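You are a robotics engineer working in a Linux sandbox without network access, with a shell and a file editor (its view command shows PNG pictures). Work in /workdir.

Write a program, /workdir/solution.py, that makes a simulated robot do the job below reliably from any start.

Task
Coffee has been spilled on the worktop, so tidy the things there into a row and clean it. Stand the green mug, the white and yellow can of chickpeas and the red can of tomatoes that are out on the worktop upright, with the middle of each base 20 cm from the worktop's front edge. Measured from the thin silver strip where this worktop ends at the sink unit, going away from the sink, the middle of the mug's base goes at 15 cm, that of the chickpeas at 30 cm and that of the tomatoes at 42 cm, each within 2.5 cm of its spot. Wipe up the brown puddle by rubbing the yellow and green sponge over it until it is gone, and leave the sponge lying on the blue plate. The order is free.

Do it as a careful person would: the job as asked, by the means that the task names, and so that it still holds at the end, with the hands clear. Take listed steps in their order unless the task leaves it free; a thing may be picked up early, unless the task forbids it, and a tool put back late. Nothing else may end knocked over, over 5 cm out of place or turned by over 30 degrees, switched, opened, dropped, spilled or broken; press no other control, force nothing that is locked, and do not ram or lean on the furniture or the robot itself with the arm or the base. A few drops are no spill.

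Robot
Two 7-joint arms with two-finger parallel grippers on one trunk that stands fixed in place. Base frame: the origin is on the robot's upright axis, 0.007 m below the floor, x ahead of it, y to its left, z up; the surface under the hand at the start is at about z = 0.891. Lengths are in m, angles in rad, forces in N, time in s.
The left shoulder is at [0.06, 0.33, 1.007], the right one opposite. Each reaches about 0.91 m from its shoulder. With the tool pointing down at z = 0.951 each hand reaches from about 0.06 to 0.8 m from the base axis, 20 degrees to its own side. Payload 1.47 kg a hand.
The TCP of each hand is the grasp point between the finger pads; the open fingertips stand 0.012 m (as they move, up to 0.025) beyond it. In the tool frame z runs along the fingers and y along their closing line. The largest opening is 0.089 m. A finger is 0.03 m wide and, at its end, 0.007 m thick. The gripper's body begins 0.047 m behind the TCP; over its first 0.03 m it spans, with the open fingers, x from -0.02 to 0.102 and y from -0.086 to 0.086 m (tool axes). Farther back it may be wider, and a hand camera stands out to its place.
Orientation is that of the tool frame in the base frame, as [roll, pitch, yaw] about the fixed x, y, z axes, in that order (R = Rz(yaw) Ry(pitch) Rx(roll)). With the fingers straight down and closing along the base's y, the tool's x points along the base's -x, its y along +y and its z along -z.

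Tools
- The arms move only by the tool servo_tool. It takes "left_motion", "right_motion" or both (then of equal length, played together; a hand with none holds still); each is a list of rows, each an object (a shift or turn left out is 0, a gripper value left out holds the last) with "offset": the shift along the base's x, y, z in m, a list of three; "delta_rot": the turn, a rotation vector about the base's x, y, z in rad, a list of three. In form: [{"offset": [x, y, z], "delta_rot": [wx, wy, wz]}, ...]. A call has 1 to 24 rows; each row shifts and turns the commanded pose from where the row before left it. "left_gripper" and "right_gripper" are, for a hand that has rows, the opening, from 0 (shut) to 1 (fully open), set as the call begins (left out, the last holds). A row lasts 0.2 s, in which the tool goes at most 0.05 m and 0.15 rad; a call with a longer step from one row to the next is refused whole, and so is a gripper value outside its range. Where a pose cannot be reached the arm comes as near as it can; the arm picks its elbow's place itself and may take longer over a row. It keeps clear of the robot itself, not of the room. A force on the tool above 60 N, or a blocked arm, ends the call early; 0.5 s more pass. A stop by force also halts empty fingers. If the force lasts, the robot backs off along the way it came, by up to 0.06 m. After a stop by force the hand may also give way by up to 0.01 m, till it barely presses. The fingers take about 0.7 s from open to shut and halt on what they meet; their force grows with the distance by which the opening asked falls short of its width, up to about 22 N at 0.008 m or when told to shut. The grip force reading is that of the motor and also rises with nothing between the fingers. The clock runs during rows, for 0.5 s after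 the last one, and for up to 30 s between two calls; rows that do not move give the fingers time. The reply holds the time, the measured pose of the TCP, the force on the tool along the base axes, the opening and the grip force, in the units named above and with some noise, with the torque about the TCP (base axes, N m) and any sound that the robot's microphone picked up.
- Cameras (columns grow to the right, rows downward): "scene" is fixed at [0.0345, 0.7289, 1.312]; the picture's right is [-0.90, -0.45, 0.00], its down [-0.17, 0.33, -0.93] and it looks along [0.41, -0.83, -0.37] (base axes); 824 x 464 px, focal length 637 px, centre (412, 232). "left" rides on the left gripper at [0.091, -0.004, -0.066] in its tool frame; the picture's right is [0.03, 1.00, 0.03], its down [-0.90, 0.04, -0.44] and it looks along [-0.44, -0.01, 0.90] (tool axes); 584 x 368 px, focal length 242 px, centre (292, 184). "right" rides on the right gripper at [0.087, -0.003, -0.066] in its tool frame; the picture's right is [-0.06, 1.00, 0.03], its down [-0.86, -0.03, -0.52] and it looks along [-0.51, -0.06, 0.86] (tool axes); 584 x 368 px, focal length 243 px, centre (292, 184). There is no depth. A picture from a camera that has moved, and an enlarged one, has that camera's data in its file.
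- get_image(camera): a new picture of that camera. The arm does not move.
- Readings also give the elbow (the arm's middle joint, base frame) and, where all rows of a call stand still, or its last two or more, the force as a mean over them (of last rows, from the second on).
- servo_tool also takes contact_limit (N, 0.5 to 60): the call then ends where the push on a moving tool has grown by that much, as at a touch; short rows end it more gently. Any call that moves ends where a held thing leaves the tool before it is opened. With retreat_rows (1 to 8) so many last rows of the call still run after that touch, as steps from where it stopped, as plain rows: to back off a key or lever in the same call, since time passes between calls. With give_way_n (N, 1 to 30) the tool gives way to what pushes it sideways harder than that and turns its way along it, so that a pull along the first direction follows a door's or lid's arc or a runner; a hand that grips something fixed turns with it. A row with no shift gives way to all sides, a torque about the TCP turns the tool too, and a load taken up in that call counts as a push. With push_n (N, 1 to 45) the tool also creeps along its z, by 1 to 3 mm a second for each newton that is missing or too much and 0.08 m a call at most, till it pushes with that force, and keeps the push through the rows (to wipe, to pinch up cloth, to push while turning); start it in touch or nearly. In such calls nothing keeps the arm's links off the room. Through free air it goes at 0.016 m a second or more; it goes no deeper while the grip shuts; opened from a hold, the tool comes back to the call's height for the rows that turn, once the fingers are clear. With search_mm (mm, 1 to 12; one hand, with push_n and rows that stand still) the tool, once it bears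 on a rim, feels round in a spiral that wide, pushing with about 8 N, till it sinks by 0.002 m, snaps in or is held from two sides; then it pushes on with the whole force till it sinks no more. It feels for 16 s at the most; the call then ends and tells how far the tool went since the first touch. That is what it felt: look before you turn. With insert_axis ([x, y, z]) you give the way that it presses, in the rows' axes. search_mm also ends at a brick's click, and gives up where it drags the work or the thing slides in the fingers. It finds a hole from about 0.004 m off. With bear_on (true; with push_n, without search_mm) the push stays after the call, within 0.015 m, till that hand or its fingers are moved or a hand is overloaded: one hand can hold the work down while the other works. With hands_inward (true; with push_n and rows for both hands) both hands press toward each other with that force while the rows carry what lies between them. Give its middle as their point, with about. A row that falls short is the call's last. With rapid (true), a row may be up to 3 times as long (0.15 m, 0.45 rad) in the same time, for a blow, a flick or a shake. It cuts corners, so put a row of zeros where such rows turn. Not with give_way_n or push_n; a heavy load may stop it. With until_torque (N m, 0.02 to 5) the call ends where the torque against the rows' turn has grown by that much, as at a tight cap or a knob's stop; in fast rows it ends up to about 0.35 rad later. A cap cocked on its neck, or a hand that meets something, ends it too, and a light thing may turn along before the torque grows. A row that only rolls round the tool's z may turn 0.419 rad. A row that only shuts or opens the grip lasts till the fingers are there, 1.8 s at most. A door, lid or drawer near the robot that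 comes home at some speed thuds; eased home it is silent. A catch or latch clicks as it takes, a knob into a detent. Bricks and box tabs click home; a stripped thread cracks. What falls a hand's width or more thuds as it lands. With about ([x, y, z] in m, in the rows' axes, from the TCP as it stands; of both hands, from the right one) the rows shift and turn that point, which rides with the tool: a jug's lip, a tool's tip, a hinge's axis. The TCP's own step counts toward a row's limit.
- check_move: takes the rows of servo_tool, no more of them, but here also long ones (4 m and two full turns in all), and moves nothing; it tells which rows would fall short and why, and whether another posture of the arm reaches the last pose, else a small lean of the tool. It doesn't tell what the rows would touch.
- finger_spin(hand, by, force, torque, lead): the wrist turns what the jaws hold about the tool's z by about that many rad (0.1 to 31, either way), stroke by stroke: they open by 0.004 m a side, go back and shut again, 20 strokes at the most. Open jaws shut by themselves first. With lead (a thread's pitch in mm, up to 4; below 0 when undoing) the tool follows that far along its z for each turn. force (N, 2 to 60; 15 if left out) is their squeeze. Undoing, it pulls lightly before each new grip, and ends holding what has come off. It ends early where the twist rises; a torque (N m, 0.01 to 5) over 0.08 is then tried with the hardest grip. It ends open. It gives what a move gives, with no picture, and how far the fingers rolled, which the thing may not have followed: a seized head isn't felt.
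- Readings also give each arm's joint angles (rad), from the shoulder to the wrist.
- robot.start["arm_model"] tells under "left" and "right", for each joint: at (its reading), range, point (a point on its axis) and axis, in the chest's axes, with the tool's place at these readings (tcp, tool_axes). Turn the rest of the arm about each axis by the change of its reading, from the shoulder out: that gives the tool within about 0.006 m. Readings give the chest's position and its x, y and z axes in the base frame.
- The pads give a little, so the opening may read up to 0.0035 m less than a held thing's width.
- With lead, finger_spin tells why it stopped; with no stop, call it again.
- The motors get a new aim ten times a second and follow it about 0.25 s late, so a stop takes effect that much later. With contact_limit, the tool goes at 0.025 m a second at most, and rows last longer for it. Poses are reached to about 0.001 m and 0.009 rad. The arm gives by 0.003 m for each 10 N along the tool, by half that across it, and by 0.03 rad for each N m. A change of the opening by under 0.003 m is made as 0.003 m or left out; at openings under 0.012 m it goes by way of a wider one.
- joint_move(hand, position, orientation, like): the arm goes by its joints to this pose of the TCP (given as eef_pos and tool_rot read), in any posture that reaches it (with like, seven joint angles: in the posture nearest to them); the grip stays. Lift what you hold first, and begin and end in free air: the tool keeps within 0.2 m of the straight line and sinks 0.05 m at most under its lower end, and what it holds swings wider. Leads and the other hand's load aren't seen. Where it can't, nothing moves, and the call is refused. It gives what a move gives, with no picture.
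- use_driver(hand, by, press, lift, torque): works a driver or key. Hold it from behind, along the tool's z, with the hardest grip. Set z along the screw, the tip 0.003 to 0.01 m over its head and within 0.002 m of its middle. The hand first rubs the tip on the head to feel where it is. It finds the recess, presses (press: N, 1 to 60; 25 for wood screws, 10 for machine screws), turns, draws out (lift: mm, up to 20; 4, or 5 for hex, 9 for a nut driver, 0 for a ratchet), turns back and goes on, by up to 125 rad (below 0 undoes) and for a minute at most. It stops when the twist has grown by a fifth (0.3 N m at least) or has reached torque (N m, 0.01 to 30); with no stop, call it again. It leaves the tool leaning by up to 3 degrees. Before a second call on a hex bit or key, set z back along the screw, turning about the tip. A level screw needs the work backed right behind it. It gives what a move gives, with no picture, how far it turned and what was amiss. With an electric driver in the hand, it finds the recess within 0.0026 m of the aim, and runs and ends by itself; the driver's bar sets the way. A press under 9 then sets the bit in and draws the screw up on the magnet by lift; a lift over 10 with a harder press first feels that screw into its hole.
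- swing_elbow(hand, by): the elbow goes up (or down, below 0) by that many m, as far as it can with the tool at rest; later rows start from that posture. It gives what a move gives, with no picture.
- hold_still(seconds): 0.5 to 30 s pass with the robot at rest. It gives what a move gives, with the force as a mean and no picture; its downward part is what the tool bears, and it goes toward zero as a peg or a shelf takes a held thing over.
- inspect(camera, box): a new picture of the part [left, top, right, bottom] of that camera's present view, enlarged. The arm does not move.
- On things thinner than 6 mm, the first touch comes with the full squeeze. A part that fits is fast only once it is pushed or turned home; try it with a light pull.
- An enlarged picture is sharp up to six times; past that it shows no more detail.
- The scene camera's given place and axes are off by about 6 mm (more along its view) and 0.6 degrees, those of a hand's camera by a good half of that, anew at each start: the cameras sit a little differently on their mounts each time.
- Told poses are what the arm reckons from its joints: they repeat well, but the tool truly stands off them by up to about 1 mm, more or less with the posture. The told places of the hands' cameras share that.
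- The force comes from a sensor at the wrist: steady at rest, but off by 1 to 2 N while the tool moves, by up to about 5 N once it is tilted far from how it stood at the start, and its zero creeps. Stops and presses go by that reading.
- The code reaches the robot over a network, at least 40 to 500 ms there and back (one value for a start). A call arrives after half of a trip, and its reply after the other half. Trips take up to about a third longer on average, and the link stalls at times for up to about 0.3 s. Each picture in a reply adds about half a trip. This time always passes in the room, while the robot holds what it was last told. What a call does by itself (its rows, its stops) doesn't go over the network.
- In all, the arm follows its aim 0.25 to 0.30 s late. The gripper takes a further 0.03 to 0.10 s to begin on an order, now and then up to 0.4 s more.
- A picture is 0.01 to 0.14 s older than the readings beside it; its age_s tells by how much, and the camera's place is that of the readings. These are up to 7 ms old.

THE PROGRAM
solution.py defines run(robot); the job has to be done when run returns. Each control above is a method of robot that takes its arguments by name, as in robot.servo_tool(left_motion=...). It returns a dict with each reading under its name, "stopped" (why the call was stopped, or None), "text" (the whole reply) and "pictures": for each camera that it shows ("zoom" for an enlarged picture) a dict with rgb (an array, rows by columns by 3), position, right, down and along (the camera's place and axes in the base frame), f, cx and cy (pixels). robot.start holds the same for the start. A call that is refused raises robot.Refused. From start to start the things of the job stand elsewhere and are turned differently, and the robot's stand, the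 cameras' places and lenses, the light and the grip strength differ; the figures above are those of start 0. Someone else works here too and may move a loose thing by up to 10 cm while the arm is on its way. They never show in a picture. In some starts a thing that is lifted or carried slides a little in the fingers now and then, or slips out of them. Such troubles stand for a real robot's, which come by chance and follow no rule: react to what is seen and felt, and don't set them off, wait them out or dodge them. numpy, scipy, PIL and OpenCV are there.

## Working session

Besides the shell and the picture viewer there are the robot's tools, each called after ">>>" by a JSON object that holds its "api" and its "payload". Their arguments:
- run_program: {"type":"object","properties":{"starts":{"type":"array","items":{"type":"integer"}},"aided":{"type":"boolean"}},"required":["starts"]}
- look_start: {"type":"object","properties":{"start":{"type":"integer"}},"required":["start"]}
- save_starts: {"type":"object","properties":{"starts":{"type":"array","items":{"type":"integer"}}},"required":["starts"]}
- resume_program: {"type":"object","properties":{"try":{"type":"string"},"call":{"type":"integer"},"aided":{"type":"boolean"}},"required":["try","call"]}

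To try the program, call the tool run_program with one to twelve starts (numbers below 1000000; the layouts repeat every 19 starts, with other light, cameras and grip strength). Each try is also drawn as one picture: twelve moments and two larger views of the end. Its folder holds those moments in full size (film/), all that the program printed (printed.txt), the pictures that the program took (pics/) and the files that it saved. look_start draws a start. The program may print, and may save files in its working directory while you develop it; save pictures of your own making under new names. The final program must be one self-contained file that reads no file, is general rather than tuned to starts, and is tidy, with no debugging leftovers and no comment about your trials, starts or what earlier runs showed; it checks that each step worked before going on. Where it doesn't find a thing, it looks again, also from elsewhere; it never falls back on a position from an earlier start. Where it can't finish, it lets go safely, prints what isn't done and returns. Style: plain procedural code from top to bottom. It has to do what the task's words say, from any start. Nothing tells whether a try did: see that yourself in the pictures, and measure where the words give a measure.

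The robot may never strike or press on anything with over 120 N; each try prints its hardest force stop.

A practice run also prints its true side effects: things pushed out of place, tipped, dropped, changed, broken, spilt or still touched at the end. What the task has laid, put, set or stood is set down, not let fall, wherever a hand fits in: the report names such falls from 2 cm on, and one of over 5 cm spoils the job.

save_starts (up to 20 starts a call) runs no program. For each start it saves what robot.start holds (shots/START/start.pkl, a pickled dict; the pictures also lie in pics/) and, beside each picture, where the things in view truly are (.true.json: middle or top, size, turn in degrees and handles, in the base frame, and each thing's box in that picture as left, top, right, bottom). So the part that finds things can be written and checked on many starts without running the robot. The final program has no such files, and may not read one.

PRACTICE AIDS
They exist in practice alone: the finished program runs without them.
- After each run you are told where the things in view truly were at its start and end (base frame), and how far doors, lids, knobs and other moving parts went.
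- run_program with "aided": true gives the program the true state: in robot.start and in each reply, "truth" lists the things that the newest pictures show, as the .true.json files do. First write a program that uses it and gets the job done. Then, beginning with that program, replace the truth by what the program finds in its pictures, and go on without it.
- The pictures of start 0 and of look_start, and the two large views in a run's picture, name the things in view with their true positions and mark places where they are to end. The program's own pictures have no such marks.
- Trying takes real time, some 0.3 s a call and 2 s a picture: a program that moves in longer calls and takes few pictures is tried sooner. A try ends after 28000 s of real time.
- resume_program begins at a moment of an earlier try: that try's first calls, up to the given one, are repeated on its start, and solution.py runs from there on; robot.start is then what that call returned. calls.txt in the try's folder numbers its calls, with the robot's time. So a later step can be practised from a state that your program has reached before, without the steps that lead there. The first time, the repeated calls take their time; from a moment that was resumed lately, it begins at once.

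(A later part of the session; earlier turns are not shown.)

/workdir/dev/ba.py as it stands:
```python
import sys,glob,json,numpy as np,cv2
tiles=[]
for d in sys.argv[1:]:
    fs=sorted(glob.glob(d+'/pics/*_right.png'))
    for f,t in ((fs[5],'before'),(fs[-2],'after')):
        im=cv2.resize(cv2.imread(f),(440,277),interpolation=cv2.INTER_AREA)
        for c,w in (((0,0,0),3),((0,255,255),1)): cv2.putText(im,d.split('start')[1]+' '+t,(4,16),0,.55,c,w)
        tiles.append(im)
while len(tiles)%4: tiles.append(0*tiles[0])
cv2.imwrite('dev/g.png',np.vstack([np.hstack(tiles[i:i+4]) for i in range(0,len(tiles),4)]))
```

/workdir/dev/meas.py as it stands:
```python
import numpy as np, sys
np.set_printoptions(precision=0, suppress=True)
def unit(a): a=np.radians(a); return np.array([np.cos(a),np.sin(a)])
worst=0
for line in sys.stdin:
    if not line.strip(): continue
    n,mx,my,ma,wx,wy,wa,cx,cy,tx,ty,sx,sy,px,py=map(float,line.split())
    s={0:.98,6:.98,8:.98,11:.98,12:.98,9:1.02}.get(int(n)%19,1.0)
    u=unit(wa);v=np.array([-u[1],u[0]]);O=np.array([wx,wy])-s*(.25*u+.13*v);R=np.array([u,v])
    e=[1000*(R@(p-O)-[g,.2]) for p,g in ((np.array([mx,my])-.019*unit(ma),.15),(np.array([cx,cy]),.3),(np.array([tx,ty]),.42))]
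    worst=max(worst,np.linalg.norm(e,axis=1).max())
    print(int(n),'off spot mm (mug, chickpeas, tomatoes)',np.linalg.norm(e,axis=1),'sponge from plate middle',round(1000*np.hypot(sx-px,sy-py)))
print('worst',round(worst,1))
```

>>> {"api": "resume_program", "payload": {"try": "012_start212", "call": 92}}

```text
start 212: the program ran to its end; ended at 164 s after 0 calls; force stops 0; side effects: tomato can is still touched; sponge was laid on the spill, not wiped over it; picture: runs/013_start212/film.png
truly, at the start (base frame, m): mug middle [0.451, 0.291, 0.941], turned -91.0 degrees; can of chickpeas middle [0.446, 0.108, 0.952], turned -19.0 degrees; can of tomatoes middle [0.422, -0.024, 0.948], turned -61.0 degrees; sponge middle [0.395, -0.168, 0.91]; side plate middle [0.435, -0.369, 0.903], turned -100.0 degrees; kitchen scale tare button middle [0.664, 0.223, 0.913], slid to -0.0 (shut 0.0, open 0.002); seasoning dish middle [0.679, 0.074, 0.916], turned -135.0 degrees; top drawer middle [0.579, 0.076, 0.768], slid to 0.0 (shut 0.0, open 0.475)
truly, at the end (base frame, m): mug middle [0.546, 0.21, 0.941], turned -90.0 degrees; worktop end top [0.472, 0.127, 0.894], turned -91.0 degrees; can of chickpeas middle [0.548, 0.08, 0.952], turned -19.0 degrees; can of tomatoes middle [0.5, -0.036, 0.948], turned -62.0 degrees; sponge middle [0.395, -0.168, 0.91]; side plate middle [0.435, -0.369, 0.903], turned -100.0 degrees; seasoning dish middle [0.679, 0.074, 0.916], turned -135.0 degrees; top drawer middle [0.579, 0.076, 0.768], slid to 0.0 (shut 0.0, open 0.475); cheese bowl middle [0.736, -0.17, 0.926], turned -134.0 degrees; kitchen scale tare button middle [0.664, 0.223, 0.913], slid to -0.0 (shut 0.0, open 0.002); tongs middle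 [0.705, -0.32, 0.908], turned -11.0 degrees; second drawer middle [0.579, 0.076, 0.625], slid to 0.0 (shut 0.0, open 0.475); kitchen scale middle [0.759, 0.261, 0.902], turned -101.0 degrees; trivet middle [0.907, 0.009, 0.903], turned -123.0 degrees
truly, parts that move: kitchen scale tare button slides from 0 (shut) to 2 (open) mm: -0 at the start, -0 to -0 on the way, -0 at the end; top drawer slides from 0 (shut) to 475 (open) mm: 0 at the start, 0 to 0 on the way, 0 at the end; minus key slides from 0 (shut) to 2 (open) mm: -0 at the start, -0 to -0 on the way, -0 at the end; plus key slides from 0 (shut) to 2 (open) mm: -0 at the start, -0 to -0 on the way, -0 at the end; heat key slides from 0 (shut) to 2 (open) mm: -0 at the start, -0 to -0 on the way, -0 at the end; power key slides from 0 (shut) to 2 (open) mm: -0 at the start, -0 to -0 on the way, -0 at the end; top pan unit pan drawer slides from 0 (shut) to 475 (open) mm: 0 at the start, 0 to 0 on the way, 0 at the end; second drawer slides from 0 (shut) to 475 (open) mm: 0 at the start, 0 to 0 on the way, 0 at the end
stopped in row 10 (right hand): the force on the tool changed by as much as was asked; the commanded pose now lies on the row's line, as far along as the tool got
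left [0.4001, 0.4204, 1.1536] [0.0, 0.3, -0.2] 0.0887 0.0
right [0.4998, -0.0354, 0.9885] [1.8, 0.5, 0.4] 0.0748 1.1
[]
```

>>> {"api": "resume_program", "payload": {"try": "012_start212", "call": 119}}

```text
start 212: the program ran to its end; ended at 211 s after 0 calls; force stops 0; side effects: tomato can is still touched; sponge was laid on the spill, not wiped over it; picture: runs/014_start212/film.png
truly, at the start (base frame, m): mug middle [0.451, 0.291, 0.941], turned -91.0 degrees; can of chickpeas middle [0.446, 0.108, 0.952], turned -19.0 degrees; can of tomatoes middle [0.422, -0.024, 0.948], turned -61.0 degrees; sponge middle [0.395, -0.168, 0.91]; side plate middle [0.435, -0.369, 0.903], turned -100.0 degrees; kitchen scale tare button middle [0.664, 0.223, 0.913], slid to -0.0 (shut 0.0, open 0.002); seasoning dish middle [0.679, 0.074, 0.916], turned -135.0 degrees; top drawer middle [0.579, 0.076, 0.768], slid to 0.0 (shut 0.0, open 0.475)
truly, at the end (base frame, m): mug middle [0.546, 0.21, 0.941], turned -90.0 degrees; worktop end top [0.472, 0.127, 0.894], turned -91.0 degrees; can of chickpeas middle [0.548, 0.08, 0.952], turned -19.0 degrees; can of tomatoes middle [0.543, -0.043, 0.965], turned -62.0 degrees; sponge middle [0.395, -0.168, 0.91]; side plate middle [0.435, -0.369, 0.903], turned -100.0 degrees; seasoning dish middle [0.679, 0.074, 0.916], turned -135.0 degrees; cheese bowl middle [0.736, -0.17, 0.926], turned -134.0 degrees; top drawer middle [0.579, 0.076, 0.768], slid to 0.0 (shut 0.0, open 0.475); tongs middle [0.705, -0.32, 0.908], turned -11.0 degrees; minus key middle [0.687, -0.535, 0.955], slid to -0.0 (shut 0.0, open 0.002); trivet middle [0.907, 0.009, 0.903], turned -123.0 degrees; kitchen scale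 middle [0.759, 0.261, 0.902], turned -101.0 degrees; second drawer middle [0.579, 0.076, 0.625], slid to 0.0 (shut 0.0, open 0.475); plus key middle [0.686, -0.609, 0.955], slid to -0.0 (shut 0.0, open 0.002); top pan unit pan drawer middle [0.573, -0.524, 0.768], slid to 0.0 (shut 0.0, open 0.475)
truly, parts that move: kitchen scale tare button slides from 0 (shut) to 2 (open) mm: -0 at the start, -0 to -0 on the way, -0 at the end; top drawer slides from 0 (shut) to 475 (open) mm: 0 at the start, 0 to 0 on the way, 0 at the end; second drawer slides from 0 (shut) to 475 (open) mm: 0 at the start, 0 to 0 on the way, 0 at the end; minus key slides from 0 (shut) to 2 (open) mm: -0 at the start, -0 to -0 on the way, -0 at the end; plus key slides from 0 (shut) to 2 (open) mm: -0 at the start, -0 to -0 on the way, -0 at the end; top pan unit pan drawer slides from 0 (shut) to 475 (open) mm: 0 at the start, 0 to 0 on the way, 0 at the end
None
left [0.5427, -0.0429, 0.9863] [0.0, -0.2, -4.7] 0.0745 26.0
right [0.4, -0.4176, 1.1533] [0.2, 0.4, -0.2] 0.0887 0.1
[]
```

```bash
cd /workdir && cp dev/final_solution.py solution.py && cmp solution.py runs/012_start212/solution.py && echo restored
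```

```text
restored
```

>>> {"api": "run_program", "payload": {"starts": [219,220,221,222,223,224,225,226,227,1003,5011,77777], "aided": false}}

```text
start 219: the program ran to its end; ended at 246 s after 149 calls; force stops 0; side effects: none; picture: runs/015_start219/film.png
truly, at the start (base frame, m): mug middle [0.457, 0.248, 0.951], turned -94.0 degrees; worktop end top [0.509, 0.069, 0.903], turned -94.0 degrees; can of chickpeas middle [0.472, 0.068, 0.957], turned 88.0 degrees; can of tomatoes middle [0.433, -0.079, 0.958], turned 150.0 degrees; sponge middle [0.41, -0.257, 0.92]; side plate middle [0.452, -0.432, 0.913], turned -91.0 degrees; seasoning dish middle [0.686, -0.007, 0.926], turned -133.0 degrees; top drawer middle [0.612, 0.012, 0.778], slid to 0.0 (shut 0.0, open 0.475); kitchen scale tare button middle [0.765, 0.086, 0.922], slid to -0.0 (shut 0.0, open 0.002)
truly, at the end (base frame, m): mug middle [0.587, 0.149, 0.951], turned -94.0 degrees; worktop end top [0.509, 0.069, 0.903], turned -94.0 degrees; can of chickpeas middle [0.578, 0.015, 0.957], turned 89.0 degrees; can of tomatoes middle [0.571, -0.104, 0.958], turned 149.0 degrees; sponge middle [0.452, -0.433, 0.926]; side plate middle [0.452, -0.433, 0.913], turned -91.0 degrees; seasoning dish middle [0.686, -0.007, 0.926], turned -133.0 degrees; cheese bowl middle [0.758, -0.23, 0.936], turned -134.0 degrees; kitchen scale tare button middle [0.765, 0.086, 0.922], slid to -0.0 (shut 0.0, open 0.002)
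truly, parts that move: top drawer slides from 0 (shut) to 475 (open) mm: 0 at the start, 0 to 0 on the way, 0 at the end; kitchen scale tare button slides from 0 (shut) to 2 (open) mm: -0 at the start, -0 to -0 on the way, -0 at the end; minus key slides from 0 (shut) to 2 (open) mm: -0 at the start, -0 to -0 on the way, -0 at the end; plus key slides from 0 (shut) to 2 (open) mm: -0 at the start, -0 to -0 on the way, -0 at the end
Done.

start 220: the program ran to its end; ended at 306 s after 199 calls; force stops 0; side effects: none; picture: runs/015_start220/film.png
truly, at the start (base frame, m): mug middle [0.371, 0.245, 0.926], turned -88.0 degrees; worktop end top [0.463, 0.114, 0.88], turned -88.0 degrees; can of chickpeas middle [0.376, 0.097, 0.935], turned 66.0 degrees; can of tomatoes middle [0.409, -0.025, 0.934], turned -88.0 degrees; sponge middle [0.417, -0.172, 0.895]; side plate middle [0.471, -0.369, 0.889], turned 68.0 degrees; cheese bowl middle [0.674, -0.111, 0.912], turned -80.0 degrees; kitchen scale tare button middle [0.652, 0.175, 0.898], slid to -0.0 (shut 0.0, open 0.002); seasoning dish middle [0.648, 0.068, 0.902], turned -114.0 degrees
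truly, at the end (base frame, m): mug middle [0.534, 0.197, 0.926], turned -88.0 degrees; worktop end top [0.463, 0.114, 0.88], turned -88.0 degrees; can of chickpeas middle [0.538, 0.066, 0.935], turned 66.0 degrees; can of tomatoes middle [0.544, -0.058, 0.934], turned -87.0 degrees; sponge middle [0.472, -0.369, 0.902]; side plate middle [0.471, -0.369, 0.889], turned 68.0 degrees; cheese bowl middle [0.674, -0.111, 0.912], turned -80.0 degrees; seasoning dish middle [0.648, 0.068, 0.902], turned -114.0 degrees; kitchen scale middle [0.713, 0.255, 0.888], turned -70.0 degrees
truly, parts that move: kitchen scale tare button slides from 0 (shut) to 2 (open) mm: -0 at the start, -0 to -0 on the way, -0 at the end; minus key slides from 0 (shut) to 1 (open) mm: -0 at the start, -0 to -0 on the way, -0 at the end; top drawer slides from 0 (shut) to 466 (open) mm: 0 at the start, 0 to 0 on the way, 0 at the end; top pan unit pan drawer slides from 0 (shut) to 466 (open) mm: 0 at the start, 0 to 0 on the way, 0 at the end; second drawer slides from 0 (shut) to 466 (open) mm: 0 at the start, 0 to 0 on the way, 0 at the end; middle pan unit pan drawer slides from 0 (shut) to 466 (open) mm: 0 at the start, 0 to 0 on the way, 0 at the end
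Looking again: the place of the mug has changed.
Looking again: the right hand met something or lost its load.
Done.

start 221: the program ran to its end; ended at 252 s after 150 calls; force stops 0; side effects: none; picture: runs/015_start221/film.png
truly, at the start (base frame, m): mug middle [0.449, 0.291, 0.932], turned -88.0 degrees; worktop end top [0.523, 0.145, 0.885], turned -88.0 degrees; can of chickpeas middle [0.473, 0.156, 0.935], turned -7.0 degrees; can of tomatoes middle [0.487, -0.01, 0.941], turned -154.0 degrees; sponge middle [0.466, -0.115, 0.901]; side plate middle [0.503, -0.371, 0.895], turned -71.0 degrees; cheese bowl middle [0.734, -0.142, 0.917], turned -92.0 degrees; seasoning dish middle [0.703, 0.044, 0.908], turned -121.0 degrees
truly, at the end (base frame, m): mug middle [0.594, 0.227, 0.932], turned -89.0 degrees; worktop end top [0.523, 0.145, 0.885], turned -88.0 degrees; can of chickpeas middle [0.599, 0.098, 0.935], turned -7.0 degrees; can of tomatoes middle [0.602, -0.026, 0.941], turned -154.0 degrees; sponge middle [0.502, -0.37, 0.907]; side plate middle [0.503, -0.371, 0.895], turned -71.0 degrees; seasoning dish middle [0.703, 0.044, 0.908], turned -121.0 degrees; cheese bowl middle [0.734, -0.142, 0.917], turned -92.0 degrees; kitchen scale tare button middle [0.748, 0.21, 0.904], slid to -0.0 (shut 0.0, open 0.002)
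truly, parts that move: kitchen scale tare button slides from 0 (shut) to 2 (open) mm: -0 at the start, -0 to -0 on the way, -0 at the end; top drawer slides from 0 (shut) to 467 (open) mm: 0 at the start, 0 to 0 on the way, 0 at the end; top pan unit pan drawer slides from 0 (shut) to 467 (open) mm: 0 at the start, 0 to 0 on the way, 0 at the end
Done.

start 222: the program ran to its end; ended at 273 s after 166 calls; force stops 0; side effects: none; picture: runs/015_start222/film.png
truly, at the start (base frame, m): mug middle [0.452, 0.326, 0.952], turned -95.0 degrees; worktop end top [0.481, 0.153, 0.904], turned -95.0 degrees; can of chickpeas middle [0.405, 0.14, 0.96], turned -132.0 degrees; can of tomatoes middle [0.385, -0.003, 0.964], turned -41.0 degrees; sponge middle [0.377, -0.157, 0.921]; side plate middle [0.424, -0.334, 0.914], turned -82.0 degrees; cheese bowl middle [0.667, -0.137, 0.937], turned -65.0 degrees; seasoning dish middle [0.667, 0.081, 0.927], turned -128.0 degrees; kitchen scale tare button middle [0.693, 0.186, 0.923], slid to -0.0 (shut 0.0, open 0.002)
truly, at the end (base frame, m): mug middle [0.561, 0.23, 0.952], turned -95.0 degrees; worktop end top [0.481, 0.153, 0.904], turned -95.0 degrees; can of chickpeas middle [0.549, 0.099, 0.96], turned -131.0 degrees; can of tomatoes middle [0.536, -0.02, 0.964], turned -45.0 degrees; sponge middle [0.426, -0.333, 0.927]; side plate middle [0.424, -0.334, 0.914], turned -82.0 degrees; cheese bowl middle [0.667, -0.137, 0.937], turned -65.0 degrees; seasoning dish middle [0.667, 0.081, 0.927], turned -128.0 degrees
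truly, parts that move: kitchen scale tare button slides from 0 (shut) to 2 (open) mm: -0 at the start, -0 to -0 on the way, -0 at the end; minus key slides from 0 (shut) to 2 (open) mm: -0 at the start, -0 to -0 on the way, -0 at the end; top drawer slides from 0 (shut) to 475 (open) mm: 0 at the start, 0 to 0 on the way, 0 at the end; plus key slides from 0 (shut) to 2 (open) mm: -0 at the start, -0 to -0 on the way, -0 at the end; heat key slides from 0 (shut) to 2 (open) mm: -0 at the start, -0 to -0 on the way, -0 at the end; power key slides from 0 (shut) to 2 (open) mm: -0 at the start, -0 to -0 on the way, -0 at the end; top pan unit pan drawer slides from 0 (shut) to 475 (open) mm: 0 at the start, 0 to 0 on the way, 0 at the end; second drawer slides from 0 (shut) to 475 (open) mm: 0 at the start, 0 to 0 on the way, 0 at the end
Looking again: the place of the tomatoes has changed.
Done.

start 223: the program ran to its end; ended at 246 s after 147 calls; force stops 0; side effects: none; picture: runs/015_start223/film.png
truly, at the start (base frame, m): mug middle [0.464, 0.304, 0.938], turned -89.0 degrees; can of chickpeas middle [0.483, 0.088, 0.946], turned -55.0 degrees; can of tomatoes middle [0.461, -0.018, 0.941], turned -89.0 degrees; sponge middle [0.416, -0.121, 0.906]; side plate middle [0.471, -0.398, 0.9], turned 8.0 degrees; seasoning dish middle [0.745, 0.087, 0.913], turned -115.0 degrees; kitchen scale tare button middle [0.741, 0.203, 0.909], slid to -0.0 (shut 0.0, open 0.002); top drawer middle [0.625, 0.077, 0.765], slid to 0.0 (shut 0.0, open 0.475)
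truly, at the end (base frame, m): mug middle [0.587, 0.21, 0.938], turned -88.0 degrees; worktop end top [0.517, 0.124, 0.89], turned -89.0 degrees; can of chickpeas middle [0.59, 0.076, 0.946], turned -55.0 degrees; can of tomatoes middle [0.594, -0.042, 0.941], turned -88.0 degrees; sponge middle [0.472, -0.398, 0.913]; side plate middle [0.471, -0.398, 0.9], turned 8.0 degrees; cheese bowl middle [0.768, -0.162, 0.923], turned -87.0 degrees; seasoning dish middle [0.745, 0.087, 0.913], turned -115.0 degrees
truly, parts that move: kitchen scale tare button slides from 0 (shut) to 2 (open) mm: -0 at the start, -0 to -0 on the way, -0 at the end; top drawer slides from 0 (shut) to 475 (open) mm: 0 at the start, 0 to 0 on the way, 0 at the end; minus key slides from 0 (shut) to 2 (open) mm: -0 at the start, -0 to -0 on the way, -0 at the end; plus key slides from 0 (shut) to 2 (open) mm: -0 at the start, -0 to -0 on the way, -0 at the end; second drawer slides from 0 (shut) to 475 (open) mm: 0 at the start, 0 to 0 on the way, 0 at the end; top pan unit pan drawer slides from 0 (shut) to 475 (open) mm: 0 at the start, 0 to 0 on the way, 0 at the end; heat key slides from 0 (shut) to 2 (open) mm: -0 at the start, -0 to -0 on the way, -0 at the end; power key slides from 0 (shut) to 2 (open) mm: -0 at the start, -0 to -0 on the way, -0 at the end
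Done.

start 224: the program ran to its end; ended at 368 s after 247 calls; force stops 0; side effects: none; picture: runs/015_start224/film.png
truly, at the start (base frame, m): mug middle [0.499, 0.402, 0.953], turned -83.0 degrees; worktop end top [0.522, 0.246, 0.906], turned -83.0 degrees; can of chickpeas middle [0.477, 0.252, 0.961], turned 16.0 degrees; can of tomatoes middle [0.503, 0.125, 0.962], turned -69.0 degrees; sponge middle [0.483, -0.033, 0.922]; side plate middle [0.556, -0.272, 0.916], turned 106.0 degrees; cheese bowl middle [0.788, 0.026, 0.939], turned -73.0 degrees; tongs middle [0.851, -0.123, 0.921], turned 16.0 degrees; seasoning dish middle [0.734, 0.212, 0.929], turned -88.0 degrees
truly, at the end (base frame, m): mug middle [0.579, 0.342, 0.953], turned -95.0 degrees; worktop end top [0.522, 0.246, 0.906], turned -83.0 degrees; can of chickpeas middle [0.599, 0.206, 0.961], turned 15.0 degrees; can of tomatoes middle [0.613, 0.088, 0.962], turned -70.0 degrees; sponge middle [0.558, -0.274, 0.928]; side plate middle [0.556, -0.272, 0.916], turned 106.0 degrees; cheese bowl middle [0.788, 0.026, 0.939], turned -73.0 degrees; seasoning dish middle [0.734, 0.212, 0.929], turned -88.0 degrees; kitchen scale middle [0.796, 0.377, 0.915], turned -87.0 degrees
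truly, parts that move: kitchen scale tare button slides from 0 (shut) to 2 (open) mm: -0 at the start, -0 to -0 on the way, -0 at the end; top drawer slides from 0 (shut) to 475 (open) mm: 0 at the start, 0 to 0 on the way, 0 at the end; minus key slides from 0 (shut) to 2 (open) mm: -0 at the start, -0 to -0 on the way, -0 at the end; plus key slides from 0 (shut) to 2 (open) mm: -0 at the start, -0 to -0 on the way, -0 at the end; second drawer slides from 0 (shut) to 475 (open) mm: 0 at the start, 0 to 0 on the way, 0 at the end; top pan unit pan drawer slides from 0 (shut) to 475 (open) mm: 0 at the start, 0 to 0 on the way, 0 at the end; middle pan unit pan drawer slides from 0 (shut) to 475 (open) mm: 0 at the start, 0 to 0 on the way, 0 at the end
Looking again: the left hand met something or lost its load.
Looking again: the left hand met something or lost its load.
Looking again: the place of the chickpeas has changed.
Looking again: the left hand met something or lost its load.
Done.

start 225: the program ran to its end; ended at 281 s after 147 calls; force stops 0; side effects: none; picture: runs/015_start225/film.png
truly, at the start (base frame, m): mug middle [0.501, 0.233, 0.951], turned -96.0 degrees; worktop end top [0.509, 0.051, 0.904], turned -96.0 degrees; can of chickpeas middle [0.455, 0.011, 0.957], turned 162.0 degrees; can of tomatoes middle [0.435, -0.082, 0.962], turned -96.0 degrees; sponge middle [0.38, -0.204, 0.92]; side plate middle [0.439, -0.462, 0.914], turned -102.0 degrees; kitchen scale tare button middle [0.711, 0.058, 0.923], slid to -0.0 (shut 0.0, open 0.002)
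truly, at the end (base frame, m): mug middle [0.589, 0.126, 0.951], turned -96.0 degrees; worktop end top [0.509, 0.051, 0.904], turned -96.0 degrees; can of chickpeas middle [0.576, -0.005, 0.957], turned 162.0 degrees; can of tomatoes middle [0.563, -0.124, 0.962], turned -96.0 degrees; sponge middle [0.44, -0.462, 0.926]; side plate middle [0.439, -0.462, 0.914], turned -102.0 degrees; seasoning dish middle [0.72, -0.057, 0.927], turned -86.0 degrees; cheese bowl middle [0.772, -0.252, 0.937], turned -100.0 degrees
truly, parts that move: kitchen scale tare button slides from 0 (shut) to 2 (open) mm: -0 at the start, -0 to -0 on the way, -0 at the end; top drawer slides from 0 (shut) to 475 (open) mm: 0 at the start, 0 to 0 on the way, 0 at the end; second drawer slides from 0 (shut) to 475 (open) mm: 0 at the start, 0 to 0 on the way, 0 at the end; top pan unit pan drawer slides from 0 (shut) to 475 (open) mm: 0 at the start, 0 to 0 on the way, 0 at the end; middle pan unit pan drawer slides from 0 (shut) to 475 (open) mm: 0 at the start, 0 to 0 on the way, 0 at the end
Done.

start 226: the program ran to its end; ended at 352 s after 192 calls; force stops 0; side effects: none; picture: runs/015_start226/film.png
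truly, at the start (base frame, m): mug middle [0.466, 0.289, 0.951], turned -89.0 degrees; can of chickpeas middle [0.477, 0.155, 0.956], turned 143.0 degrees; can of tomatoes middle [0.465, 0.023, 0.957], turned 99.0 degrees; sponge middle [0.453, -0.106, 0.92]; side plate middle [0.555, -0.304, 0.913], turned 86.0 degrees; cheese bowl middle [0.735, -0.117, 0.936], turned -113.0 degrees; kitchen scale tare button middle [0.711, 0.293, 0.922], slid to -0.0 (shut 0.0, open 0.002); top drawer middle [0.621, 0.142, 0.778], slid to 0.0 (shut 0.0, open 0.475)
truly, at the end (base frame, m): mug middle [0.583, 0.276, 0.951], turned -90.0 degrees; worktop end top [0.513, 0.19, 0.903], turned -89.0 degrees; can of chickpeas middle [0.586, 0.144, 0.956], turned 145.0 degrees; can of tomatoes middle [0.588, 0.025, 0.957], turned 99.0 degrees; sponge middle [0.555, -0.304, 0.926]; side plate middle [0.555, -0.304, 0.913], turned 86.0 degrees; kitchen scale tare button middle [0.711, 0.293, 0.922], slid to -0.0 (shut 0.0, open 0.002); cheese bowl middle [0.735, -0.117, 0.936], turned -113.0 degrees; seasoning dish middle [0.763, 0.15, 0.926], turned -84.0 degrees; kitchen scale middle [0.811, 0.312, 0.912], turned -112.0 degrees
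truly, parts that move: kitchen scale tare button slides from 0 (shut) to 2 (open) mm: -0 at the start, -0 to -0 on the way, -0 at the end; top drawer slides from 0 (shut) to 475 (open) mm: 0 at the start, 0 to 0 on the way, 0 at the end; minus key slides from 0 (shut) to 2 (open) mm: -0 at the start, -0 to -0 on the way, -0 at the end; second drawer slides from 0 (shut) to 475 (open) mm: 0 at the start, 0 to 0 on the way, 0 at the end; dial turns from 0 (shut) to 355 (open) degrees: 0 at the start, 0 to 0 on the way, 0 at the end; top pan unit pan drawer slides from 0 (shut) to 475 (open) mm: 0 at the start, 0 to 0 on the way, 0 at the end; middle pan unit pan drawer slides from 0 (shut) to 475 (open) mm: 0 at the start, 0 to 0 on the way, 0 at the end
Looking again: the left hand met something or lost its load.
Looking again: the place of the chickpeas has changed.
Done.

start 227: the program ran to its end; ended at 288 s after 150 calls; force stops 0; side effects: none; picture: runs/015_start227/film.png
truly, at the start (base frame, m): mug middle [0.423, 0.342, 0.948], turned -92.0 degrees; can of chickpeas middle [0.407, 0.178, 0.955], turned 165.0 degrees; can of tomatoes middle [0.422, 0.077, 0.954], turned -89.0 degrees; sponge middle [0.419, -0.063, 0.917]; side plate middle [0.453, -0.386, 0.91], turned 94.0 degrees
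truly, at the end (base frame, m): mug middle [0.551, 0.242, 0.948], turned -91.0 degrees; worktop end top [0.477, 0.16, 0.9], turned -92.0 degrees; can of chickpeas middle [0.545, 0.109, 0.955], turned 165.0 degrees; can of tomatoes middle [0.544, -0.01, 0.954], turned -90.0 degrees; sponge middle [0.451, -0.386, 0.923]; side plate middle [0.453, -0.386, 0.91], turned 94.0 degrees; seasoning dish middle [0.688, 0.046, 0.923], turned -71.0 degrees; cheese bowl middle [0.737, -0.11, 0.933], turned -74.0 degrees; kitchen scale middle [0.765, 0.269, 0.909], turned -61.0 degrees
truly, parts that move: kitchen scale tare button slides from 0 (shut) to 2 (open) mm: -0 at the start, -0 to -0 on the way, -0 at the end; minus key slides from 0 (shut) to 2 (open) mm: -0 at the start, -0 to -0 on the way, -0 at the end; top drawer slides from 0 (shut) to 475 (open) mm: 0 at the start, 0 to 0 on the way, 0 at the end; plus key slides from 0 (shut) to 2 (open) mm: -0 at the start, -0 to -0 on the way, -0 at the end; heat key slides from 0 (shut) to 2 (open) mm: -0 at the start, -0 to -0 on the way, -0 at the end; power key slides from 0 (shut) to 2 (open) mm: -0 at the start, -0 to -0 on the way, -0 at the end; top pan unit pan drawer slides from 0 (shut) to 475 (open) mm: 0 at the start, 0 to 0 on the way, 0 at the end; second drawer slides from 0 (shut) to 475 (open) mm: 0 at the start, 0 to 0 on the way, 0 at the end
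Done.

start 1003: the program ran to its end; ended at 258 s after 164 calls; force stops 0; side effects: none; picture: runs/015_start1003/film.png
truly, at the start (base frame, m): mug middle [0.499, 0.402, 0.953], turned -83.0 degrees; worktop end top [0.522, 0.246, 0.906], turned -83.0 degrees; can of chickpeas middle [0.477, 0.252, 0.961], turned 16.0 degrees; can of tomatoes middle [0.503, 0.125, 0.962], turned -69.0 degrees; sponge middle [0.483, -0.033, 0.922]; side plate middle [0.556, -0.272, 0.916], turned 106.0 degrees
truly, at the end (base frame, m): mug middle [0.586, 0.336, 0.953], turned -83.0 degrees; worktop end top [0.522, 0.246, 0.906], turned -83.0 degrees; can of chickpeas middle [0.601, 0.208, 0.961], turned 15.0 degrees; can of tomatoes middle [0.613, 0.088, 0.962], turned -69.0 degrees; sponge middle [0.559, -0.274, 0.928]; side plate middle [0.556, -0.272, 0.916], turned 106.0 degrees; cheese bowl middle [0.788, 0.026, 0.939], turned -73.0 degrees; seasoning dish middle [0.734, 0.212, 0.929], turned -88.0 degrees; kitchen scale middle [0.796, 0.377, 0.915], turned -87.0 degrees
truly, parts that move: kitchen scale tare button slides from 0 (shut) to 2 (open) mm: -0 at the start, -0 to -0 on the way, -0 at the end; top drawer slides from 0 (shut) to 475 (open) mm: 0 at the start, 0 to 0 on the way, 0 at the end; minus key slides from 0 (shut) to 2 (open) mm: -0 at the start, -0 to -0 on the way, -0 at the end; plus key slides from 0 (shut) to 2 (open) mm: -0 at the start, -0 to -0 on the way, -0 at the end; second drawer slides from 0 (shut) to 475 (open) mm: 0 at the start, 0 to 0 on the way, 0 at the end; top pan unit pan drawer slides from 0 (shut) to 475 (open) mm: 0 at the start, 0 to 0 on the way, 0 at the end; heat key slides from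 0 (shut) to 2 (open) mm: -0 at the start, -0 to -0 on the way, -0 at the end; power key slides from 0 (shut) to 2 (open) mm: -0 at the start, -0 to -0 on the way, -0 at the end
Looking again: the place of the tomatoes has changed.
Done.

start 5011: the program ran to its end; ended at 248 s after 147 calls; force stops 0; side effects: none; picture: runs/015_start5011/film.png
truly, at the start (base frame, m): mug middle [0.464, 0.304, 0.938], turned -89.0 degrees; can of chickpeas middle [0.483, 0.088, 0.946], turned -55.0 degrees; can of tomatoes middle [0.461, -0.018, 0.941], turned -89.0 degrees; sponge middle [0.416, -0.121, 0.906]; side plate middle [0.471, -0.398, 0.9], turned 8.0 degrees; kitchen scale tare button middle [0.741, 0.203, 0.909], slid to -0.0 (shut 0.0, open 0.002); seasoning dish middle [0.745, 0.087, 0.913], turned -115.0 degrees; cheese bowl middle [0.768, -0.162, 0.923], turned -87.0 degrees
truly, at the end (base frame, m): mug middle [0.588, 0.209, 0.938], turned -89.0 degrees; worktop end top [0.517, 0.124, 0.89], turned -89.0 degrees; can of chickpeas middle [0.59, 0.077, 0.946], turned -55.0 degrees; can of tomatoes middle [0.593, -0.042, 0.941], turned -88.0 degrees; sponge middle [0.472, -0.395, 0.913]; side plate middle [0.471, -0.398, 0.9], turned 8.0 degrees; seasoning dish middle [0.745, 0.087, 0.913], turned -115.0 degrees; cheese bowl middle [0.768, -0.162, 0.923], turned -87.0 degrees
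truly, parts that move: kitchen scale tare button slides from 0 (shut) to 2 (open) mm: -0 at the start, -0 to -0 on the way, -0 at the end; top drawer slides from 0 (shut) to 475 (open) mm: 0 at the start, 0 to 0 on the way, 0 at the end; second drawer slides from 0 (shut) to 475 (open) mm: 0 at the start, 0 to 0 on the way, 0 at the end; top pan unit pan drawer slides from 0 (shut) to 475 (open) mm: 0 at the start, 0 to 0 on the way, 0 at the end
Done.

start 77777: the program ran to its end; ended at 274 s after 149 calls; force stops 0; side effects: none; picture: runs/015_start77777/film.png
truly, at the start (base frame, m): mug middle [0.457, 0.248, 0.951], turned -94.0 degrees; worktop end top [0.509, 0.069, 0.903], turned -94.0 degrees; can of chickpeas middle [0.472, 0.068, 0.957], turned 88.0 degrees; can of tomatoes middle [0.433, -0.079, 0.958], turned 150.0 degrees; sponge middle [0.41, -0.257, 0.92]; side plate middle [0.452, -0.432, 0.913], turned -91.0 degrees; seasoning dish middle [0.686, -0.007, 0.926], turned -133.0 degrees
truly, at the end (base frame, m): mug middle [0.586, 0.148, 0.951], turned -94.0 degrees; worktop end top [0.509, 0.069, 0.903], turned -94.0 degrees; can of chickpeas middle [0.578, 0.016, 0.957], turned 88.0 degrees; can of tomatoes middle [0.569, -0.102, 0.958], turned 150.0 degrees; sponge middle [0.454, -0.433, 0.926]; side plate middle [0.453, -0.433, 0.913], turned -91.0 degrees; seasoning dish middle [0.686, -0.007, 0.926], turned -133.0 degrees; cheese bowl middle [0.758, -0.23, 0.936], turned -134.0 degrees; kitchen scale tare button middle [0.765, 0.086, 0.922], slid to -0.0 (shut 0.0, open 0.002)
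truly, parts that move: kitchen scale tare button slides from 0 (shut) to 2 (open) mm: -0 at the start, -0 to -0 on the way, -0 at the end; top drawer slides from 0 (shut) to 475 (open) mm: 0 at the start, 0 to 0 on the way, 0 at the end; second drawer slides from 0 (shut) to 475 (open) mm: 0 at the start, 0 to 0 on the way, 0 at the end; top pan unit pan drawer slides from 0 (shut) to 475 (open) mm: 0 at the start, 0 to 0 on the way, 0 at the end
Done.
```

```bash
cd /workdir && python3 dev/meas.py <<'EOF'
219 .587 .149 -94 .509 .069 -94 .578 .015 .571 -.104 .452 -.433 .452 -.433
220 .534 .197 -88 .463 .114 -88 .538 .066 .544 -.058 .472 -.369 .471 -.369
221 .594 .227 -89 .523 .145 -88 .599 .098 .602 -.026 .502 -.37 .503 -.371
222 .561 .23 -95 .481 .153 -95 .549 .099 .536 -.02 .426 -.333 .424 -.334
223 .587 .21 -88 .517 .124 -89 .59 .076 .594 -.042 .472 -.398 .471 -.398
224 .579 .342 -95 .522 .246 -83 .599 .206 .613 .088 .558 -.274 .556 -.272
225 .589 .126 -96 .509 .051 -96 .576 -.005 .563 -.124 .44 -.462 .439 -.462
226 .583 .276 -90 .513 .19 -89 .586 .144 .588 .025 .555 -.304 .555 -.304
227 .551 .242 -91 .477 .16 -92 .545 .109 .544 -.01 .451 -.386 .453 -.386
1003 .586 .336 -83 .522 .246 -83 .601 .208 .613 .088 .559 -.274 .556 -.272
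5011 .588 .209 -89 .517 .124 -89 .59 .077 .593 -.042 .472 -.395 .471 -.398
77777 .586 .148 -94 .509 .069 -94 .578 .016 .569 -.102 .454 -.433 .453 -.433
EOF
python3 dev/ba.py runs/015_*; for n in 220 224 226; do echo; echo == $n; awk '{d=$2-p; p=$2; if ($4=="servo_tool") printf "%s:%.1f ", $1, d; else if ($4=="hold_still") printf "| "}' runs/015_start$n/calls.txt; done
```

```text
219 off spot mm (mug, chickpeas, tomatoes) [5. 3. 4.] sponge from plate middle 0
220 off spot mm (mug, chickpeas, tomatoes) [5. 4. 2.] sponge from plate middle 1
221 off spot mm (mug, chickpeas, tomatoes) [4. 6. 1.] sponge from plate middle 1
222 off spot mm (mug, chickpeas, tomatoes) [4. 3. 2.] sponge from plate middle 2
223 off spot mm (mug, chickpeas, tomatoes) [4. 2. 5.] sponge from plate middle 1
224 off spot mm (mug, chickpeas, tomatoes) [7. 2. 2.] sponge from plate middle 3
225 off spot mm (mug, chickpeas, tomatoes) [3. 3. 3.] sponge from plate middle 1
226 off spot mm (mug, chickpeas, tomatoes) [4. 3. 4.] sponge from plate middle 0
227 off spot mm (mug, chickpeas, tomatoes) [4. 1. 4.] sponge from plate middle 2
1003 off spot mm (mug, chickpeas, tomatoes) [5. 5. 2.] sponge from plate middle 4
5011 off spot mm (mug, chickpeas, tomatoes) [4. 3. 4.] sponge from plate middle 3
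77777 off spot mm (mug, chickpeas, tomatoes) [3. 3. 4.] sponge from plate middle 1
worst 7.3

== 220
1:1.4 | 5:2.0 | 9:3.7 | 13:3.2 | 17:2.5 | 21:1.9 | 25:13.1 26:1.0 | 29:2.6 | 32:1.6 33:1.0 34:3.3 | 38:1.8 | 42:1.8 | 46:4.6 47:1.0 | 50:2.7 | 53:0.9 54:3.3 55:1.0 56:1.5 57:4.9 58:2.4 59:1.0 60:2.5 61:1.2 62:2.4 | 66:2.3 | 70:2.6 | 74:5.4 75:1.1 | 78:2.0 | 81:1.0 | 84:1.1 85:3.2 86:1.3 87:1.5 88:7.1 89:2.4 90:1.1 91:2.0 92:2.0 93:3.5 | 97:1.7 | 101:1.8 | 105:4.4 106:1.1 | 109:2.2 | 112:1.0 113:3.4 114:1.2 115:1.5 116:2.9 117:1.1 118:1.1 119:1.8 120:1.9 121:3.2 | 125:2.4 | 129:2.7 | 133:5.1 134:1.2 | 137:2.2 | 140:0.9 141:3.3 142:1.2 143:1.5 144:4.2 145:2.4 146:1.3 147:2.2 148:1.2 149:2.9 | 153:1.5 | 157:1.8 | 161:4.4 162:1.0 | 165:4.4 | 168:1.0 169:2.7 170:1.7 171:1.7 172:4.4 173:2.0 174:4.7 175:4.7 176:4.6 177:4.7 178:4.6 179:4.7 180:2.3 181:7.6 | 184:2.9 185:1.2 186:2.7 187:1.1 188:4.0 | 192:2.5 | 196:1.7 | 
== 224
1:2.6 | 5:2.7 | 9:4.3 | 13:3.8 | 17:1.5 | 21:2.5 | 25:10.4 26:1.8 | 29:2.6 | 32:0.9 33:3.2 34:1.0 35:1.4 36:1.8 37:1.1 38:1.0 39:2.0 40:1.0 41:3.2 | 45:2.5 | 49:2.7 | 53:4.9 54:1.1 | 57:2.3 | 60:0.9 61:3.2 62:1.0 63:1.4 64:2.5 65:1.0 66:1.0 67:2.2 68:1.2 69:2.2 | 73:2.4 | 77:1.9 | 81:5.1 82:1.8 | 85:2.3 | 88:0.9 89:3.4 90:1.8 91:1.4 92:2.6 93:2.4 94:1.0 95:2.2 96:1.2 97:3.3 | 101:2.3 | 105:1.7 | 109:5.2 110:1.0 | 113:1.2 114:2.3 | 118:2.4 | 122:2.4 | 126:5.1 127:1.0 | 130:1.8 | 133:0.9 134:3.2 135:1.0 136:1.4 137:1.8 138:1.0 139:1.8 140:1.1 141:2.6 | 145:1.6 | 149:2.5 | 153:5.5 154:1.0 | 157:2.7 | 160:0.9 161:3.2 162:1.2 163:1.4 164:4.4 165:2.4 166:1.2 167:2.0 168:1.2 169:3.4 | 173:2.3 | 177:2.5 | 181:5.9 182:1.1 | 185:2.8 | 188:0.9 189:3.2 190:1.3 191:1.3 192:3.3 193:2.4 194:1.0 195:2.0 196:1.8 197:4.0 | 201:2.4 | 205:2.5 | 209:5.3 210:1.0 | 213:4.3 | 216:0.9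 217:2.7 218:2.5 219:1.7 220:5.3 221:2.0 222:4.6 223:4.6 224:4.6 225:4.6 226:4.6 227:4.6 228:2.2 229:8.8 | 232:3.0 233:1.1 234:2.7 235:1.1 236:4.1 | 240:2.3 | 244:1.9 | 
== 226
1:1.6 | 5:2.3 | 9:4.0 | 13:3.6 | 17:2.0 | 21:2.1 | 25:12.2 26:1.6 | 29:3.0 | 32:1.4 33:3.6 34:1.5 35:1.6 36:4.5 37:1.5 38:1.4 39:2.3 40:1.4 41:3.3 | 45:2.7 | 49:2.3 | 53:6.1 54:2.2 | 57:3.0 | 60:2.2 61:3.5 62:1.3 63:1.7 64:2.3 65:2.6 66:1.4 67:2.5 68:1.5 69:4.1 | 73:2.1 | 77:2.4 | 81:5.1 82:1.3 | 85:1.7 86:3.0 | 90:2.8 | 94:3.0 | 98:4.7 99:1.3 | 102:2.6 | 105:1.4 106:3.5 107:1.6 108:1.7 109:2.5 110:2.8 111:1.3 112:2.5 113:1.5 114:2.9 | 118:2.3 | 122:2.2 | 126:4.6 127:1.5 | 130:2.4 | 133:1.4 134:3.5 135:2.0 136:1.7 137:5.8 138:2.8 139:1.3 140:2.3 141:1.4 142:2.9 | 146:2.0 | 150:2.1 | 154:4.7 155:1.4 | 158:4.8 | 161:1.7 162:2.9 163:1.5 164:1.8 165:5.2 166:2.2 167:4.9 168:5.0 169:4.9 170:4.9 171:4.9 172:4.9 173:2.5 174:7.8 | 177:3.3 178:1.5 179:3.0 180:1.5 181:4.5 | 185:2.8 | 189:2.3 | 
```

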